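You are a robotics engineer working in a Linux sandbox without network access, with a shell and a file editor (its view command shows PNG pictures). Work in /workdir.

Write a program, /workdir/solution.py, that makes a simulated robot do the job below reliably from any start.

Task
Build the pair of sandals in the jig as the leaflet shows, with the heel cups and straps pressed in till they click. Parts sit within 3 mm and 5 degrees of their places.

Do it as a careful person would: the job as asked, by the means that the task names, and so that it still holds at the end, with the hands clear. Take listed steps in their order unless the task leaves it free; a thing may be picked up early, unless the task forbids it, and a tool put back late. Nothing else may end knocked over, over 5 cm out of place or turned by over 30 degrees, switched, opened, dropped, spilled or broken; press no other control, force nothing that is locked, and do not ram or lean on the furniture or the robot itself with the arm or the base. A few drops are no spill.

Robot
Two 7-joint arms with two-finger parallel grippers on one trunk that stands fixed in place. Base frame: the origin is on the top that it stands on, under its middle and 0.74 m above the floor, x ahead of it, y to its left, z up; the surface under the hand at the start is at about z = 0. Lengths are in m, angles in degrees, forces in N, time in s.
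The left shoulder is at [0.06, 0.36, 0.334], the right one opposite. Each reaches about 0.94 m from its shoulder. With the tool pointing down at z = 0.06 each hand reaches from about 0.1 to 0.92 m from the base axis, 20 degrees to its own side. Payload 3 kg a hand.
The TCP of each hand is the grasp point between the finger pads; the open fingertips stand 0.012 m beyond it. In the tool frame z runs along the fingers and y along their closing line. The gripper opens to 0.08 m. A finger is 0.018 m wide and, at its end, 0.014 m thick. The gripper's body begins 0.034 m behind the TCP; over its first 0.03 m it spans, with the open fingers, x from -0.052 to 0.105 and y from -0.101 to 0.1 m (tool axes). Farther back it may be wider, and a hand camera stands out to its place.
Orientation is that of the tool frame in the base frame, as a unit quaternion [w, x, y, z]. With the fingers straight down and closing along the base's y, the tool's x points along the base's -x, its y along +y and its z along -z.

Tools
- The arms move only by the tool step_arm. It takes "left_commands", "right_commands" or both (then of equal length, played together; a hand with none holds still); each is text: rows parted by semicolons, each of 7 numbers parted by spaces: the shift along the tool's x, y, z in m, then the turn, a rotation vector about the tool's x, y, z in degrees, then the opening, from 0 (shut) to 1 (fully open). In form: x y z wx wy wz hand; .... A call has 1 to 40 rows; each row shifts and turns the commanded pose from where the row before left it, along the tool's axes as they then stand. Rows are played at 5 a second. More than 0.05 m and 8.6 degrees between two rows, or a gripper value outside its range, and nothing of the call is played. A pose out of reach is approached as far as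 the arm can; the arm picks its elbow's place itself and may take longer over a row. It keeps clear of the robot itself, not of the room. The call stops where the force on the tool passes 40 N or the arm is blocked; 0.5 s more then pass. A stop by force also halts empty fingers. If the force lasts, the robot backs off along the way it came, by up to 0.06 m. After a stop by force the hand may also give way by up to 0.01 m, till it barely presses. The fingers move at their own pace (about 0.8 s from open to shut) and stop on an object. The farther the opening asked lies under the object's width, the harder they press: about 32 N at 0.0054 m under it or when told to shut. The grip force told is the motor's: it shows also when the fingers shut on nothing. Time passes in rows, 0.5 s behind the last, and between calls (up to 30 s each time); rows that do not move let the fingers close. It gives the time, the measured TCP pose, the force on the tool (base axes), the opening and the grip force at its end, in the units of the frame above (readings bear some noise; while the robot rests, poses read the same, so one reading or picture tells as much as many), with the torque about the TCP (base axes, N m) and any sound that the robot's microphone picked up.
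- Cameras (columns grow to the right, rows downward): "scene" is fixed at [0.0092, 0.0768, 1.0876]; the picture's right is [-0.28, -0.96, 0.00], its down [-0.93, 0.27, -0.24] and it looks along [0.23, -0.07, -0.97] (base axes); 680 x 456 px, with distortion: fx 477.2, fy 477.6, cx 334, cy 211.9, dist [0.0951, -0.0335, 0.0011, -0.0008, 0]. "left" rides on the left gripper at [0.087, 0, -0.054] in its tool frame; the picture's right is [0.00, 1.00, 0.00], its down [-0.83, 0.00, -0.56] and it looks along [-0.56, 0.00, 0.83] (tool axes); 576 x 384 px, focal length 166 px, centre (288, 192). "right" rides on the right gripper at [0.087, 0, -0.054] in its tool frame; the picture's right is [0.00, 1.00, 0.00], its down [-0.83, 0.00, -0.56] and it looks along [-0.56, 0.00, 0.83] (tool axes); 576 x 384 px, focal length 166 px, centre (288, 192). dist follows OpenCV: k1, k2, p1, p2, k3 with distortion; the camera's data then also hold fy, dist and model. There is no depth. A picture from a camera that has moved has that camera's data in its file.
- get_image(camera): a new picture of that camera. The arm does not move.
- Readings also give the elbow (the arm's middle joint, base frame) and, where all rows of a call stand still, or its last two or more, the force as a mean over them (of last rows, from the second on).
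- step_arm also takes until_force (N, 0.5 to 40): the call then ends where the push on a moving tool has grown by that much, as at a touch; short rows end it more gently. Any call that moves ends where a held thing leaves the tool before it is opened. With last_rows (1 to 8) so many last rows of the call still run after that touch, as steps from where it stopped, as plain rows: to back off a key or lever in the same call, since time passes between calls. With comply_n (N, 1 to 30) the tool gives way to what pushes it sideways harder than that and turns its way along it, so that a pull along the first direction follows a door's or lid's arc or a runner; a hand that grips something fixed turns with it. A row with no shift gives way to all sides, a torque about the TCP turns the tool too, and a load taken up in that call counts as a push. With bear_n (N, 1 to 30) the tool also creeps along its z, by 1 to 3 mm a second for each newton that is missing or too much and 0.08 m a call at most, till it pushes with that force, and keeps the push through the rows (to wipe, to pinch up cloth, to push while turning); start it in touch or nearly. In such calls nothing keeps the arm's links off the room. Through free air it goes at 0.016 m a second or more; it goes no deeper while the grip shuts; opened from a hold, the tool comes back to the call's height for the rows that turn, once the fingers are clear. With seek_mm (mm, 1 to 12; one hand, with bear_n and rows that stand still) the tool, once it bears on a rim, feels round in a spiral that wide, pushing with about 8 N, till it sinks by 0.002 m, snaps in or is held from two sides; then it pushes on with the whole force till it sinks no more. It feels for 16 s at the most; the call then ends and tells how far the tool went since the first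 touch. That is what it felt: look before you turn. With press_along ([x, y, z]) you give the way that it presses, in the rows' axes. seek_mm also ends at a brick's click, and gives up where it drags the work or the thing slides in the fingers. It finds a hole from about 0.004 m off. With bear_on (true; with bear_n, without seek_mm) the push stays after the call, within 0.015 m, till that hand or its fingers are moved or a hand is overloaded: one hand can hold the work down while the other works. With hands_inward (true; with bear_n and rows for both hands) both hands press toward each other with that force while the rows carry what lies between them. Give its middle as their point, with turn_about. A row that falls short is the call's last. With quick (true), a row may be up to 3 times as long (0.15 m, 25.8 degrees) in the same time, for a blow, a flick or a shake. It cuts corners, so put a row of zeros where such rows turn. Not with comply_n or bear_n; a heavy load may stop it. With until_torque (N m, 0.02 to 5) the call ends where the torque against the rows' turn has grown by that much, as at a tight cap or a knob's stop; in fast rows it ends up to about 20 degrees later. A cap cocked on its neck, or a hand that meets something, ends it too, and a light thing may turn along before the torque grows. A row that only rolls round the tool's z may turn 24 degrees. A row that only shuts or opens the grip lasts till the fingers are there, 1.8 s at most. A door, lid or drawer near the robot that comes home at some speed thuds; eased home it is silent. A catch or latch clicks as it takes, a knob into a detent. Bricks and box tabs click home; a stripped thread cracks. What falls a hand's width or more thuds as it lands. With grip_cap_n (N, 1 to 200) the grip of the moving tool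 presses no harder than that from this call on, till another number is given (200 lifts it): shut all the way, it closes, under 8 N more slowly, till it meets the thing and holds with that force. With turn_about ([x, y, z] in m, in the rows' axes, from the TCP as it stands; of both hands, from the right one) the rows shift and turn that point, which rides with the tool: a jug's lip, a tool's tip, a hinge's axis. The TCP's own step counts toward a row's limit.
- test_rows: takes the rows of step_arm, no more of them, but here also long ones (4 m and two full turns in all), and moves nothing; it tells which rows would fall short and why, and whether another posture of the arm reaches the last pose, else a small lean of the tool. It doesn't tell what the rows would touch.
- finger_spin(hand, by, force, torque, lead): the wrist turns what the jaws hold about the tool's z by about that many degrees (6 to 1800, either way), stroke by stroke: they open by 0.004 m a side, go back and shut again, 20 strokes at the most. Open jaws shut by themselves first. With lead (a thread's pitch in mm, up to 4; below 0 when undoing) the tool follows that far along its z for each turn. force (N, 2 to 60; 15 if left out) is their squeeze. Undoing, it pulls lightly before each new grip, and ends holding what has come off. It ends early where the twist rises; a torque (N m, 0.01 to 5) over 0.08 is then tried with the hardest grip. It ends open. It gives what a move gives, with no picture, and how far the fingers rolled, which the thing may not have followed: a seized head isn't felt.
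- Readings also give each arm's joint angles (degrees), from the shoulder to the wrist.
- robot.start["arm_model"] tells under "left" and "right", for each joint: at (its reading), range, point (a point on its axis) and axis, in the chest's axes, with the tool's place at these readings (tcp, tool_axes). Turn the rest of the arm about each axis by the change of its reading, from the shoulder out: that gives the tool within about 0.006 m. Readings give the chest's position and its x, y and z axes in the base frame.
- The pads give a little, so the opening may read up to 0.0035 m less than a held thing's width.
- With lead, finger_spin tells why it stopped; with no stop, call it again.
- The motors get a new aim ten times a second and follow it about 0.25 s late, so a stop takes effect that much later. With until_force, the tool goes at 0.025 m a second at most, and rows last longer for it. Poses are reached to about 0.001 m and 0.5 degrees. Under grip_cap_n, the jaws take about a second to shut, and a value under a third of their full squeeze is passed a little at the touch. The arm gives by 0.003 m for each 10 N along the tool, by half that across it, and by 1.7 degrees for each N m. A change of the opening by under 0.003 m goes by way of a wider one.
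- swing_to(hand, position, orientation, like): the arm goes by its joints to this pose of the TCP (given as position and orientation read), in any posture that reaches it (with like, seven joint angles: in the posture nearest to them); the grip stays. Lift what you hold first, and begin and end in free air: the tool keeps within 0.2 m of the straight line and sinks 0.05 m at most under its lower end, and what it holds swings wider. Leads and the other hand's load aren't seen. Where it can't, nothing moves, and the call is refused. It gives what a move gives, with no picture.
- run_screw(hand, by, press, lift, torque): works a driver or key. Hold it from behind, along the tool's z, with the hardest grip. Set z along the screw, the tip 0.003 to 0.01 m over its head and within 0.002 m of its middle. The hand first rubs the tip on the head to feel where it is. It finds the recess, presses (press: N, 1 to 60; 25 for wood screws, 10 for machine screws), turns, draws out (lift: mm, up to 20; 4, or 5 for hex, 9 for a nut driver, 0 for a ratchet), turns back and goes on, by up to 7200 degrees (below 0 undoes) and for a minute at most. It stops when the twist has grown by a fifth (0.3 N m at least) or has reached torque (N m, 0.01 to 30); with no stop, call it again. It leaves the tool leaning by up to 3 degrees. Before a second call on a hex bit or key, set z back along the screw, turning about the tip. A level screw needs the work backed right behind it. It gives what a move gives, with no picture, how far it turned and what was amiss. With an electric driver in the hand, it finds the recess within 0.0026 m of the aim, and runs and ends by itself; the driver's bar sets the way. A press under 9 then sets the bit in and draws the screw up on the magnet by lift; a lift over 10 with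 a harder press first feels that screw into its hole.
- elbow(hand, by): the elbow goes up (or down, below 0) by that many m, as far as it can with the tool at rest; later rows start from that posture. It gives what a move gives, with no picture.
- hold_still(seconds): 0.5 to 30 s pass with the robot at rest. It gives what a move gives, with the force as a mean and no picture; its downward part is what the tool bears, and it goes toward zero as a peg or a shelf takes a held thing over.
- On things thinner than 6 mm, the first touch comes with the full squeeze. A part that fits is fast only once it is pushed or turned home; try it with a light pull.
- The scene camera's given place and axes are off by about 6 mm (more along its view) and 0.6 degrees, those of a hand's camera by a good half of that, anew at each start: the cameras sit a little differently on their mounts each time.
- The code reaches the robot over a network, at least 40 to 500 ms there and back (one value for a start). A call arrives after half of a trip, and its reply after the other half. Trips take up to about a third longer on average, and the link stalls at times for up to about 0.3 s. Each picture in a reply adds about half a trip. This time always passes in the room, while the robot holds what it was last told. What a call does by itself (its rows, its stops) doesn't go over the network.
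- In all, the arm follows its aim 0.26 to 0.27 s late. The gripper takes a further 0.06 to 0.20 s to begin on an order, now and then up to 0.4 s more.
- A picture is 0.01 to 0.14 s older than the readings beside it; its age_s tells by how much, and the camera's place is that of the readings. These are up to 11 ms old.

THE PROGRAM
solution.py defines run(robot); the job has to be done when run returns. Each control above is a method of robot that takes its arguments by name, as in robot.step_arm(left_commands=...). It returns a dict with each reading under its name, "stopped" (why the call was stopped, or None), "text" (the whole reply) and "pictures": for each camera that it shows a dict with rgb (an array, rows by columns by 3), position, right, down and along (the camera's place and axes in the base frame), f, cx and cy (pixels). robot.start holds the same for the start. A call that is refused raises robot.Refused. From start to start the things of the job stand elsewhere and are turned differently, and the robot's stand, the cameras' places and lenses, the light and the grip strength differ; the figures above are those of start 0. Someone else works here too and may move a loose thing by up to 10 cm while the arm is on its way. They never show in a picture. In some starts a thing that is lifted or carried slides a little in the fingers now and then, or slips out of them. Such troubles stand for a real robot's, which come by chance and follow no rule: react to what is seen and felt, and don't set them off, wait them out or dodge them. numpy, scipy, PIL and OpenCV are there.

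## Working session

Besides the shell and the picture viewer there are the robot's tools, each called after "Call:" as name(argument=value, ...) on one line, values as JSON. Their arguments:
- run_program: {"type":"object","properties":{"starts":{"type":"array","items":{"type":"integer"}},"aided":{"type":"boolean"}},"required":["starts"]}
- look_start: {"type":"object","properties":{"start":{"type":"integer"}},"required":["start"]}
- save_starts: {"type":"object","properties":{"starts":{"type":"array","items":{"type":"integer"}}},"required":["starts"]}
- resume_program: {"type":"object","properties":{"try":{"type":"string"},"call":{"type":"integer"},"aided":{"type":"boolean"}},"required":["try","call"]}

Start 0 reads:
time_s: 0.0
left_position: [0.6403, 0.2199, 0.256]
left_orientation: [0.0, 0.0, 1.0, 0.0]
left_force: [-0.8, -0.3, 0.7]
left_torque: [-0.04, -0.02, -0.02]
left_grip_width: 0.08
left_finger_force: 0.0
left_joint angles: [9.7, 12.8, 4.1, 113.5, -1.1, 53.7, 14.3]
left_elbow: [0.2062, 0.3267, 0.6232]
right_position: [0.5559, -0.308, 0.2493]
right_orientation: [0.0, 0.0, 1.0, 0.0]
right_force: [-0.7, 0.4, -0.2]
right_torque: [0.02, 0.01, 0.0]
right_grip_width: 0.0799
right_finger_force: 0.1
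right_joint angles: [4.5, -2.1, 1.4, 134.3, 0.1, 47.9, 5.9]
right_elbow: [0.1285, -0.3515, 0.6525]
chest position: [0.0, -0.0, 0.3339]
chest axes: [[1.0, -0.0002, 0.0], [0.0002, 1.0, 0.0], [0.0, 0.0, 1.0]]
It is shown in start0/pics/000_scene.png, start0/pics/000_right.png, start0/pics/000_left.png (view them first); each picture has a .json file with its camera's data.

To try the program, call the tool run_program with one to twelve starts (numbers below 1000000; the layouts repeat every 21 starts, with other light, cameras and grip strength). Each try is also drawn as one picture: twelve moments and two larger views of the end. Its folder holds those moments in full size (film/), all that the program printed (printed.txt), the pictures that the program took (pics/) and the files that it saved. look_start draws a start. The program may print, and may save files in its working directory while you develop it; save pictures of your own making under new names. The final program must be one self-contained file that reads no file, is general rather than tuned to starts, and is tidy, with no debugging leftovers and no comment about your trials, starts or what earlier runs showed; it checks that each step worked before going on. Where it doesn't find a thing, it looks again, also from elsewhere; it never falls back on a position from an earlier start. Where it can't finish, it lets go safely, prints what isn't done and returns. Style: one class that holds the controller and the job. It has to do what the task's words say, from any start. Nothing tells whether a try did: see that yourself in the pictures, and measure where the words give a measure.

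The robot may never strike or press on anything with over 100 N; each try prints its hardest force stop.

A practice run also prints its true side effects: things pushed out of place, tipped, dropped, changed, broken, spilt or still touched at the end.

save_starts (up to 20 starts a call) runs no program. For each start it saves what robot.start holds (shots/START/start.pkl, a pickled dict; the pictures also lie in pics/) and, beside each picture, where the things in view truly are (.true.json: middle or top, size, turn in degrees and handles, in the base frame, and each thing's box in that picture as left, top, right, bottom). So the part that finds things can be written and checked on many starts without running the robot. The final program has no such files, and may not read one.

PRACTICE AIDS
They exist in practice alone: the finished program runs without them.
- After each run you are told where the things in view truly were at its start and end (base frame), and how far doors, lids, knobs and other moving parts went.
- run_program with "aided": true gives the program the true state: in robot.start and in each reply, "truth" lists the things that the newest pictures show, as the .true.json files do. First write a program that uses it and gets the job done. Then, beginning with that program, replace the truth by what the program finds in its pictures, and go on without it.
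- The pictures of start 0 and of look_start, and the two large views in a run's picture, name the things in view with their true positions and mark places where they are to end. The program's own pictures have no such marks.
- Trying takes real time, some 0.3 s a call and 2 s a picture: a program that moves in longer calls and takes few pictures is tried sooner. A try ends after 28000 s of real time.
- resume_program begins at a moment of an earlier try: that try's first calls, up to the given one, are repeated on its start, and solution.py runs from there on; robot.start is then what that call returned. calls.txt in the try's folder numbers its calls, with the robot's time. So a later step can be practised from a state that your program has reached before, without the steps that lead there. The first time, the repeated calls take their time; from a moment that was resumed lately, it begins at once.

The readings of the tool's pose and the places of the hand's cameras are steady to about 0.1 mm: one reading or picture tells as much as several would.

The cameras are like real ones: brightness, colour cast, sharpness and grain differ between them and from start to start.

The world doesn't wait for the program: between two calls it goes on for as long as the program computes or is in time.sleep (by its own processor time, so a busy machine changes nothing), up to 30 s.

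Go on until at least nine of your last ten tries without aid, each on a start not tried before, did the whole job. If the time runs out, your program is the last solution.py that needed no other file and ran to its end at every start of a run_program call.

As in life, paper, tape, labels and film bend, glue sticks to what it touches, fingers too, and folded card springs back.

```bash
cd /workdir && ls -laR . | head -50 && cat start0/pics/*.json; nproc; python3 --version
```

```text
.:
total 16
drwxr-xr-x  4 agent agent 4096 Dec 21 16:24 .
drwxr-xr-x 22 root  root  4096 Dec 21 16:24 ..
drwxr-xr-x  2 agent agent 4096 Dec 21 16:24 pics
drwxr-xr-x  3 agent agent 4096 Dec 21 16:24 start0

./pics:
total 8
drwxr-xr-x 2 agent agent 4096 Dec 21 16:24 .
drwxr-xr-x 4 agent agent 4096 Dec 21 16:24 ..

./start0:
total 12
drwxr-xr-x 3 agent agent 4096 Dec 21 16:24 .
drwxr-xr-x 4 agent agent 4096 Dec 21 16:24 ..
drwxr-xr-x 2 agent agent 4096 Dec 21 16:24 pics

./start0/pics:
total 924
drwxr-xr-x 2 agent agent   4096 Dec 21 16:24 .
drwxr-xr-x 3 agent agent   4096 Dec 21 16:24 ..
-rw-r--r-- 1 agent agent    196 Jan  1  1970 000_left.json
-rw-r--r-- 1 agent agent 247429 Jan  1  1970 000_left.png
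-rw-r--r-- 1 agent agent    197 Jan  1  1970 000_right.json
-rw-r--r-- 1 agent agent 265125 Jan  1  1970 000_right.png
-rw-r--r-- 1 agent agent    278 Jan  1  1970 000_scene.json
-rw-r--r-- 1 agent agent 409575 Jan  1  1970 000_scene.png
{"position": [0.5535, 0.2193, 0.309], "right": [-0.0006, 1.0, -0.0012], "down": [0.8266, 0.0012, 0.5628], "along": [0.5628, -0.0007, -0.8266], "f": 165.8, "cx": 288.0, "cy": 192.0, "age_s": 0.114}{"position": [0.4692, -0.3082, 0.3019], "right": [-0.0006, 1.0, -0.0009], "down": [0.8267, 0.001, 0.5627], "along": [0.5627, -0.0004, -0.8267], "f": 165.8, "cx": 288.0, "cy": 192.0, "age_s": 0.112}{"position": [0.0092, 0.0768, 1.0876], "right": [-0.2779, -0.9606, 0.0], "down": [-0.9317, 0.2695, -0.2435], "along": [0.2339, -0.0677, -0.9699], "f": 477.2, "cx": 334.0, "cy": 211.9, "fy": 477.6, "dist": [0.0951, -0.0335, 0.0011, -0.0008, 0], "model": "radial", "age_s": 0.102}2
Python 3.13.15
```

View /workdir/start0/pics/000_scene.png

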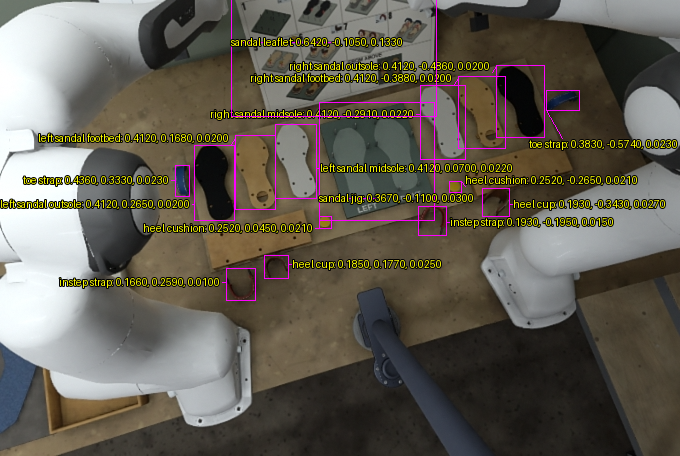

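View /workdir/start0/pics/000_right.png

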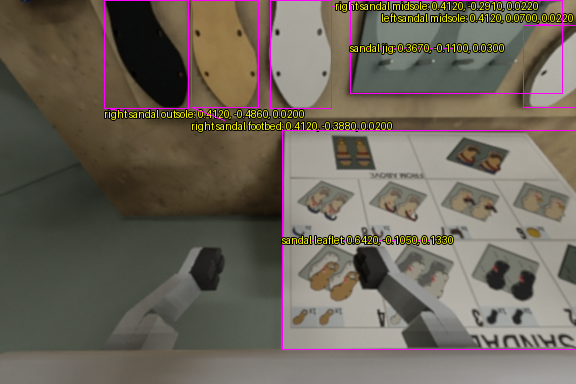

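View /workdir/start0/pics/000_left.png

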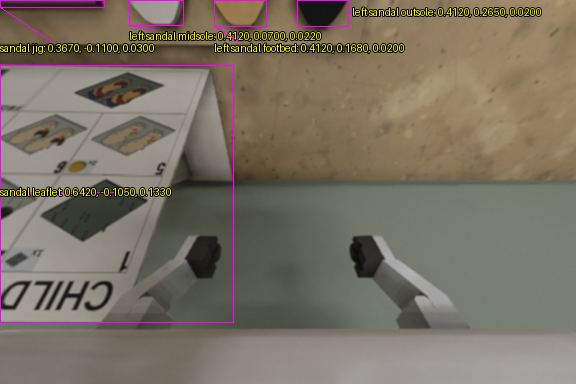

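Call:
save_starts(starts=[0,1,2,3,4,5,6,7,8,9,10,11,12,13,14,15,16,17,18,19])

```text
shots/0: start.pkl, pics/000_scene.true.json, pics/000_right.true.json, pics/000_left.true.json
shots/1: start.pkl, pics/000_scene.true.json, pics/000_right.true.json, pics/000_left.true.json
shots/2: start.pkl, pics/000_scene.true.json, pics/000_right.true.json, pics/000_left.true.json
shots/3: start.pkl, pics/000_scene.true.json, pics/000_right.true.json, pics/000_left.true.json
shots/4: start.pkl, pics/000_scene.true.json, pics/000_right.true.json, pics/000_left.true.json
shots/5: start.pkl, pics/000_scene.true.json, pics/000_right.true.json, pics/000_left.true.json
shots/6: start.pkl, pics/000_scene.true.json, pics/000_right.true.json, pics/000_left.true.json
shots/7: start.pkl, pics/000_scene.true.json, pics/000_right.true.json, pics/000_left.true.json
shots/8: start.pkl, pics/000_scene.true.json, pics/000_right.true.json, pics/000_left.true.json
shots/9: start.pkl, pics/000_scene.true.json, pics/000_right.true.json, pics/000_left.true.json
shots/10: start.pkl, pics/000_scene.true.json, pics/000_right.true.json, pics/000_left.true.json
shots/11: start.pkl, pics/000_scene.true.json, pics/000_right.true.json, pics/000_left.true.json
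shots/12: start.pkl, pics/000_scene.true.json, pics/000_right.true.json, pics/000_left.true.json
shots/13: start.pkl, pics/000_scene.true.json, pics/000_right.true.json, pics/000_left.true.json
shots/14: start.pkl, pics/000_scene.true.json, pics/000_right.true.json, pics/000_left.true.json
shots/15: start.pkl, pics/000_scene.true.json, pics/000_right.true.json, pics/000_left.true.json
shots/16: start.pkl, pics/000_scene.true.json, pics/000_right.true.json, pics/000_left.true.json
shots/17: start.pkl, pics/000_scene.true.json, pics/000_right.true.json, pics/000_left.true.json
shots/18: start.pkl, pics/000_scene.true.json, pics/000_right.true.json, pics/000_left.true.json
shots/19: start.pkl, pics/000_scene.true.json, pics/000_right.true.json, pics/000_left.true.json
```

Call:
look_start(start=1)

```text
time_s: 0.0
left_position: [0.4654, 0.2365, 0.3359]
left_orientation: [0.0, 0.0, 1.0, 0.0]
left_force: [0.4, -0.4, -0.6]
left_torque: [0.01, -0.02, -0.02]
left_grip_width: 0.0801
left_finger_force: 0.0
left_joint angles: [5.5, -22.0, 10.7, 140.8, 4.6, 61.0, 13.2]
left_elbow: [0.0164, 0.3521, 0.6531]
right_position: [0.5925, -0.2261, 0.3193]
right_orientation: [0.0, 0.0, 1.0, 0.0]
right_force: [0.3, -0.1, 0.0]
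right_torque: [-0.03, -0.02, 0.01]
right_grip_width: 0.08
right_finger_force: 0.0
right_joint angles: [9.3, 1.0, 4.8, 119.3, -0.1, 59.7, 14.2]
right_elbow: [0.1457, -0.3404, 0.6475]
chest position: [-0.0001, 0.0, 0.3339]
chest axes: [[1.0, 0.0, 0.0], [0.0, 1.0, 0.0], [0.0, 0.0, 1.0]]
pictures: runs/002_start1/pics/000_scene.png, runs/002_start1/pics/000_right.png, runs/002_start1/pics/000_left.png
```

```bash
cd /workdir && ls shots/0 shots/0/pics; cat shots/0/pics/000_scene.true.json; echo; cat shots/1/pics/000_scene.true.json; python3 -c "
import pickle
d=pickle.load(open('shots/0/start.pkl','rb'))
for k,v in d.items():
    if k=='pictures':
        for c,p in v.items(): print(c,{a:(b if a!='rgb' else b.shape) for a,b in p.items()})
    else: print(k,repr(v))
"
```

```text
shots/0:
pics
start.pkl

shots/0/pics:
000_left.json
000_left.png
000_left.true.json
000_right.json
000_right.png
000_right.true.json
000_scene.json
000_scene.png
000_scene.true.json
{"time_s": 0.0, "things": [{"name": "left sandal outsole", "centre": [0.412, 0.265, 0.02], "size": [0.185, 0.079, 0.006], "yaw": 0.0, "tilt": 0, "foot_top_z": [0.017, 0.023], "box": [194, 145, 234, 220]}, {"name": "left sandal midsole", "centre": [0.412, 0.07, 0.022], "size": [0.185, 0.079, 0.009], "yaw": 0.0, "tilt": 0, "foot_top_z": [0.017, 0.026], "box": [275, 124, 316, 198]}, {"name": "left sandal footbed", "centre": [0.412, 0.168, 0.02], "size": [0.185, 0.079, 0.005], "yaw": 0.0, "tilt": 0, "foot_top_z": [0.017, 0.022], "box": [235, 135, 275, 209]}, {"name": "heel cushion", "centre": [0.252, 0.045, 0.021], "size": [0.026, 0.026, 0.008], "yaw": -90.0, "tilt": 0, "foot_top_z": [0.017, 0.026], "box": [319, 216, 331, 228]}, {"name": "right sandal outsole", "centre": [0.412, -0.486, 0.02], "size": [0.185, 0.079, 0.006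], "yaw": 0.0, "tilt": 0, "foot_top_z": [0.017, 0.023], "box": [496, 65, 544, 137]}, {"name": "right sandal midsole", "centre": [0.412, -0.291, 0.022], "size": [0.185, 0.079, 0.009], "yaw": 0.0, "tilt": 0, "foot_top_z": [0.017, 0.026], "box": [420, 85, 465, 159]}, {"name": "right sandal footbed", "centre": [0.412, -0.388, 0.02], "size": [0.185, 0.079, 0.005], "yaw": 0.0, "tilt": 0, "foot_top_z": [0.017, 0.022], "box": [458, 76, 505, 148]}, {"name": "heel cushion", "centre": [0.252, -0.265, 0.021], "size": [0.026, 0.026, 0.008], "yaw": -90.0, "tilt": 0, "foot_top_z": [0.017, 0.026], "box": [449, 181, 461, 192]}, {"name": "heel cup", "centre": [0.185, 0.177, 0.025], "size": [0.04, 0.045, 0.05], "yaw": -174.0, "tilt": 0, "foot_top_z": [0.0, 0.05], "box": [264, 255, 288, 278]}, {"name": "instep strap", "centre": [0.166, 0.259, 0.01], "size": [0.02, 0.06, 0.06], "yaw": -131.0, "tilt": 90, "foot_top_z": [0.0, 0.02], "box": [226, 268, 255, 300]}, {"name": "toe strap", "centre": [0.436, 0.333, 0.023], "size": [0.02, 0.07, 0.046], "yaw": 83.0, "tilt": 0, "foot_top_z": [0.0, 0.047], "box": [175, 165, 189, 196]}, {"name": "heel cup", "centre": [0.193, -0.343, 0.027], "size": [0.04, 0.045, 0.05], "yaw": 108.0, "tilt": 19, "foot_top_z": [-0.006, 0.06], "box": [482, 188, 509, 216]}, {"name": "instep strap", "centre": [0.193, -0.195, 0.015], "size": [0.02, 0.06, 0.06], "yaw": 0.0, "tilt": 79, "foot_top_z": [-0.003, 0.034], "box": [418, 206, 446, 235]}, {"name": "toe strap", "centre": [0.383, -0.574, 0.023], "size": [0.02, 0.07, 0.046], "yaw": 6.0, "tilt": 0, "foot_top_z": [0.0, 0.047], "box": [546, 90, 579, 110]}, {"name": "sandal leaflet", "centre": [0.642, -0.105, 0.133], "size": [0.42, 0.193, 0.265], "yaw": -91.0, "tilt": 0, "foot_top_z": [0.0, 0.265], "box": [231, -34, 436, 116]},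 {"name": "sandal jig", "centre": [0.367, -0.11, 0.03], "size": [0.21, 0.24, 0.041], "yaw": -90.0, "tilt": 0, "foot_top_z": [0.009, 0.05], "box": [319, 102, 434, 220]}]}
{"time_s": 0.0, "things": [{"name": "left sandal outsole", "centre": [0.412, 0.365, 0.02], "size": [0.185, 0.079, 0.006], "yaw": 0.0, "tilt": 0, "foot_top_z": [0.017, 0.023], "box": [132, 88, 176, 183]}, {"name": "left sandal midsole", "centre": [0.412, 0.17, 0.022], "size": [0.185, 0.079, 0.009], "yaw": 0.0, "tilt": 0, "foot_top_z": [0.017, 0.026], "box": [235, 90, 279, 185]}, {"name": "left sandal footbed", "centre": [0.412, 0.268, 0.02], "size": [0.185, 0.079, 0.005], "yaw": 0.0, "tilt": 0, "foot_top_z": [0.017, 0.022], "box": [184, 90, 227, 184]}, {"name": "heel cushion", "centre": [0.252, 0.145, 0.021], "size": [0.026, 0.026, 0.008], "yaw": -90.0, "tilt": 0, "foot_top_z": [0.017, 0.026], "box": [259, 212, 273, 226]}, {"name": "right sandal outsole", "centre": [0.412, -0.385, 0.02], "size": [0.185, 0.079, 0.006], "yaw": 0.0, "tilt": 0, "foot_top_z": [0.017, 0.023], "box": [530, 92, 575, 188]}, {"name": "right sandal midsole", "centre": [0.412, -0.19, 0.022], "size": [0.185, 0.079, 0.009], "yaw": 0.0, "tilt": 0, "foot_top_z": [0.017, 0.026], "box": [426, 92, 470, 187]}, {"name": "right sandal footbed", "centre": [0.412, -0.288, 0.02], "size": [0.185, 0.079, 0.005], "yaw": 0.0, "tilt": 0, "foot_top_z": [0.017, 0.022], "box": [478, 93, 522, 187]}, {"name": "heel cushion", "centre": [0.252, -0.165, 0.021], "size": [0.026, 0.026, 0.008], "yaw": -90.0, "tilt": 0, "foot_top_z": [0.017, 0.026], "box": [430, 214, 444, 229]}, {"name": "heel cup", "centre": [0.184, 0.213, 0.025], "size": [0.04, 0.045, 0.05], "yaw": -31.0, "tilt": 0, "foot_top_z": [0.0, 0.05], "box": [211, 239, 243, 268]}, {"name": "instep strap",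 "centre": [0.198, 0.008, 0.016], "size": [0.02, 0.06, 0.06], "yaw": 0.0, "tilt": 82, "foot_top_z": [-0.002, 0.035], "box": [324, 233, 363, 272]}, {"name": "toe strap", "centre": [0.255, 0.473, 0.023], "size": [0.02, 0.07, 0.046], "yaw": -15.0, "tilt": 0, "foot_top_z": [0.0, 0.047], "box": [62, 204, 105, 226]}, {"name": "heel cup", "centre": [0.209, -0.477, 0.025], "size": [0.04, 0.045, 0.05], "yaw": -113.0, "tilt": 0, "foot_top_z": [0.0, 0.05], "box": [601, 233, 634, 264]}, {"name": "instep strap", "centre": [0.181, -0.099, 0.01], "size": [0.02, 0.06, 0.06], "yaw": -92.0, "tilt": 90, "foot_top_z": [0.0, 0.02], "box": [383, 244, 417, 279]}, {"name": "toe strap", "centre": [0.191, -0.347, 0.023], "size": [0.02, 0.07, 0.046], "yaw": 175.0, "tilt": 0, "foot_top_z": [0.0, 0.047], "box": [519, 248, 562, 265]}, {"name": "sandal leaflet", "centre": [0.639, -0.002, 0.133], "size": [0.42, 0.193, 0.265], "yaw": -91.0, "tilt": 0, "foot_top_z": [0.0, 0.265], "box": [233, -34, 477, 80]}, {"name": "sandal jig", "centre": [0.367, -0.01, 0.03], "size": [0.21, 0.24, 0.041], "yaw": -90.0, "tilt": 0, "foot_top_z": [0.009, 0.05], "box": [294, 101, 409, 226]}]}stopped None
text 'time_s: 0.0\nleft_position: [0.6403, 0.2199, 0.256]\nleft_orientation: [0.0, 0.0, 1.0, 0.0]\nleft_force: [-0.8, -0.3, 0.7]\nleft_torque: [-0.04, -0.02, -0.02]\nleft_grip_width: 0.08\nleft_finger_force: 0.0\nleft_joint angles: [9.7, 12.8, 4.1, 113.5, -1.1, 53.7, 14.3]\nleft_elbow: [0.2062, 0.3267, 0.6232]\nright_position: [0.5559, -0.308, 0.2493]\nright_orientation: [0.0, 0.0, 1.0, 0.0]\nright_force: [-0.7, 0.4, -0.2]\nright_torque: [0.02, 0.01, 0.0]\nright_grip_width: 0.0799\nright_finger_force: 0.1\nright_joint angles: [4.5, -2.1, 1.4, 134.3, 0.1, 47.9, 5.9]\nright_elbow: [0.1285, -0.3515, 0.6525]\nchest position: [0.0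, -0.0, 0.3339]\nchest axes: [[1.0, -0.0002, 0.0], [0.0002, 1.0, 0.0], [0.0, 0.0, 1.0]]'
time_s 0.0
left_position [0.6403, 0.2199, 0.256]
left_orientation [0.0, 0.0, 1.0, 0.0]
left_force [-0.8, -0.3, 0.7]
left_torque [-0.04, -0.02, -0.02]
left_grip_width 0.08
left_finger_force 0.0
left_joint angles [9.7, 12.8, 4.1, 113.5, -1.1, 53.7, 14.3]
left_elbow [0.2062, 0.3267, 0.6232]
right_position [0.5559, -0.308, 0.2493]
right_orientation [0.0, 0.0, 1.0, 0.0]
right_force [-0.7, 0.4, -0.2]
right_torque [0.02, 0.01, 0.0]
right_grip_width 0.0799
right_finger_force 0.1
right_joint angles [4.5, -2.1, 1.4, 134.3, 0.1, 47.9, 5.9]
right_elbow [0.1285, -0.3515, 0.6525]
chest position [0.0, -0.0, 0.3339]
chest axes [[1.0, -0.0002, 0.0], [0.0002, 1.0, 0.0], [0.0, 0.0, 1.0]]
scene {'position': array([0.0092, 0.0768, 1.0876]), 'right': array([-0.2779, -0.9606,  0.    ]), 'down': array([-0.9317,  0.2695, -0.2435]), 'along': array([ 0.2339, -0.0677, -0.9699]), 'f': 477.2, 'cx': 334.0, 'cy': 211.9, 'fy': 477.6, 'dist': array([ 0.0951, -0.0335,  0.0011, -0.0008,  0.    ]), 'model': 'radial', 'age_s': 0.102, 'rgb': (456, 680, 3)}
right {'position': array([ 0.4692, -0.3082,  0.3019]), 'right': array([-6.e-04,  1.e+00, -9.e-04]), 'down': array([0.8267, 0.001 , 0.5627]), 'along': array([ 5.627e-01, -4.000e-04, -8.267e-01]), 'f': 165.8, 'cx': 288.0, 'cy': 192.0, 'age_s': 0.112, 'rgb': (384, 576, 3)}
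left {'position': array([0.5535, 0.2193, 0.309 ]), 'right': array([-6.0e-04,  1.0e+00, -1.2e-03]), 'down': array([0.8266, 0.0012, 0.5628]), 'along': array([ 5.628e-01, -7.000e-04, -8.266e-01]), 'f': 165.8, 'cx': 288.0, 'cy': 192.0, 'age_s': 0.114, 'rgb': (384, 576, 3)}
arm_model {'left': {'at': [9.71, 12.84, 4.06, 113.51, -1.12, 53.68, 14.31], 'range': [[-164.0, 164.0], [-99.0, 99.0], [-164.0, 164.0], [6.0, 174.0], [-164.0, 164.0], [-33.0, 179.0], [-209.0, 119.0]], 'point': [[0.06, 0.36, 0.0], [0.06, 0.36, 0.0], [0.1292, 0.3482, 0.3081], [0.2073, 0.3289, 0.2898], [0.5549, 0.2418, 0.1289], [0.5549, 0.2418, 0.1289], [0.6401, 0.22, 0.0219]], 'axis': [[0.0, 0.0, -1.0], [0.1687, 0.9857, 0.0], [-0.2191, 0.0375, -0.975], [0.2362, 0.9716, -0.0157], [-0.7807, 0.1994, 0.5922], [0.2475, 0.9689, 0.0], [0.0, 0.0, 1.0]], 'slides': [False, False, False, False, False, False, False], 'tcp': [0.6401, 0.22, -0.0781], 'tool_axes': [[-1.0, 0.0003, 0.0], [0.0003, 1.0, 0.0], [0.0, 0.0, -1.0]]}, 'right': {'at': [4.54, -2.13, 1.44, 134.28, 0.07, 47.85, 5.94], 'range': [[-164.0, 164.0], [-99.0, 99.0], [-164.0, 164.0], [6.0, 174.0], [-164.0, 164.0], [-33.0, 179.0], [-209.0, 119.0]], 'point': [[0.06, -0.36, 0.0], [0.06, -0.36, 0.0], [0.0483, -0.3609, 0.3158], [0.1303, -0.3523, 0.3189], [0.4685, -0.3171, 0.1223], [0.4685, -0.3171, 0.1223], [0.556, -0.308, 0.0153]], 'axis': [[0.0, 0.0, 1.0], [-0.0791, 0.9969, 0.0], [-0.0371, -0.0029, 0.9993], [-0.1041, 0.9946, -0.0009], [0.7374, 0.0766, -0.6711], [-0.1033, 0.9947, 0.0], [0.0, 0.0, -1.0]], 'slides': [False, False, False, False, False, False, False], 'tcp': [0.556, -0.308, -0.0847], 'tool_axes': [[-1.0, 0.0002, 0.0], [0.0002, 1.0, 0.0], [0.0, 0.0, -1.0]]}}
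```

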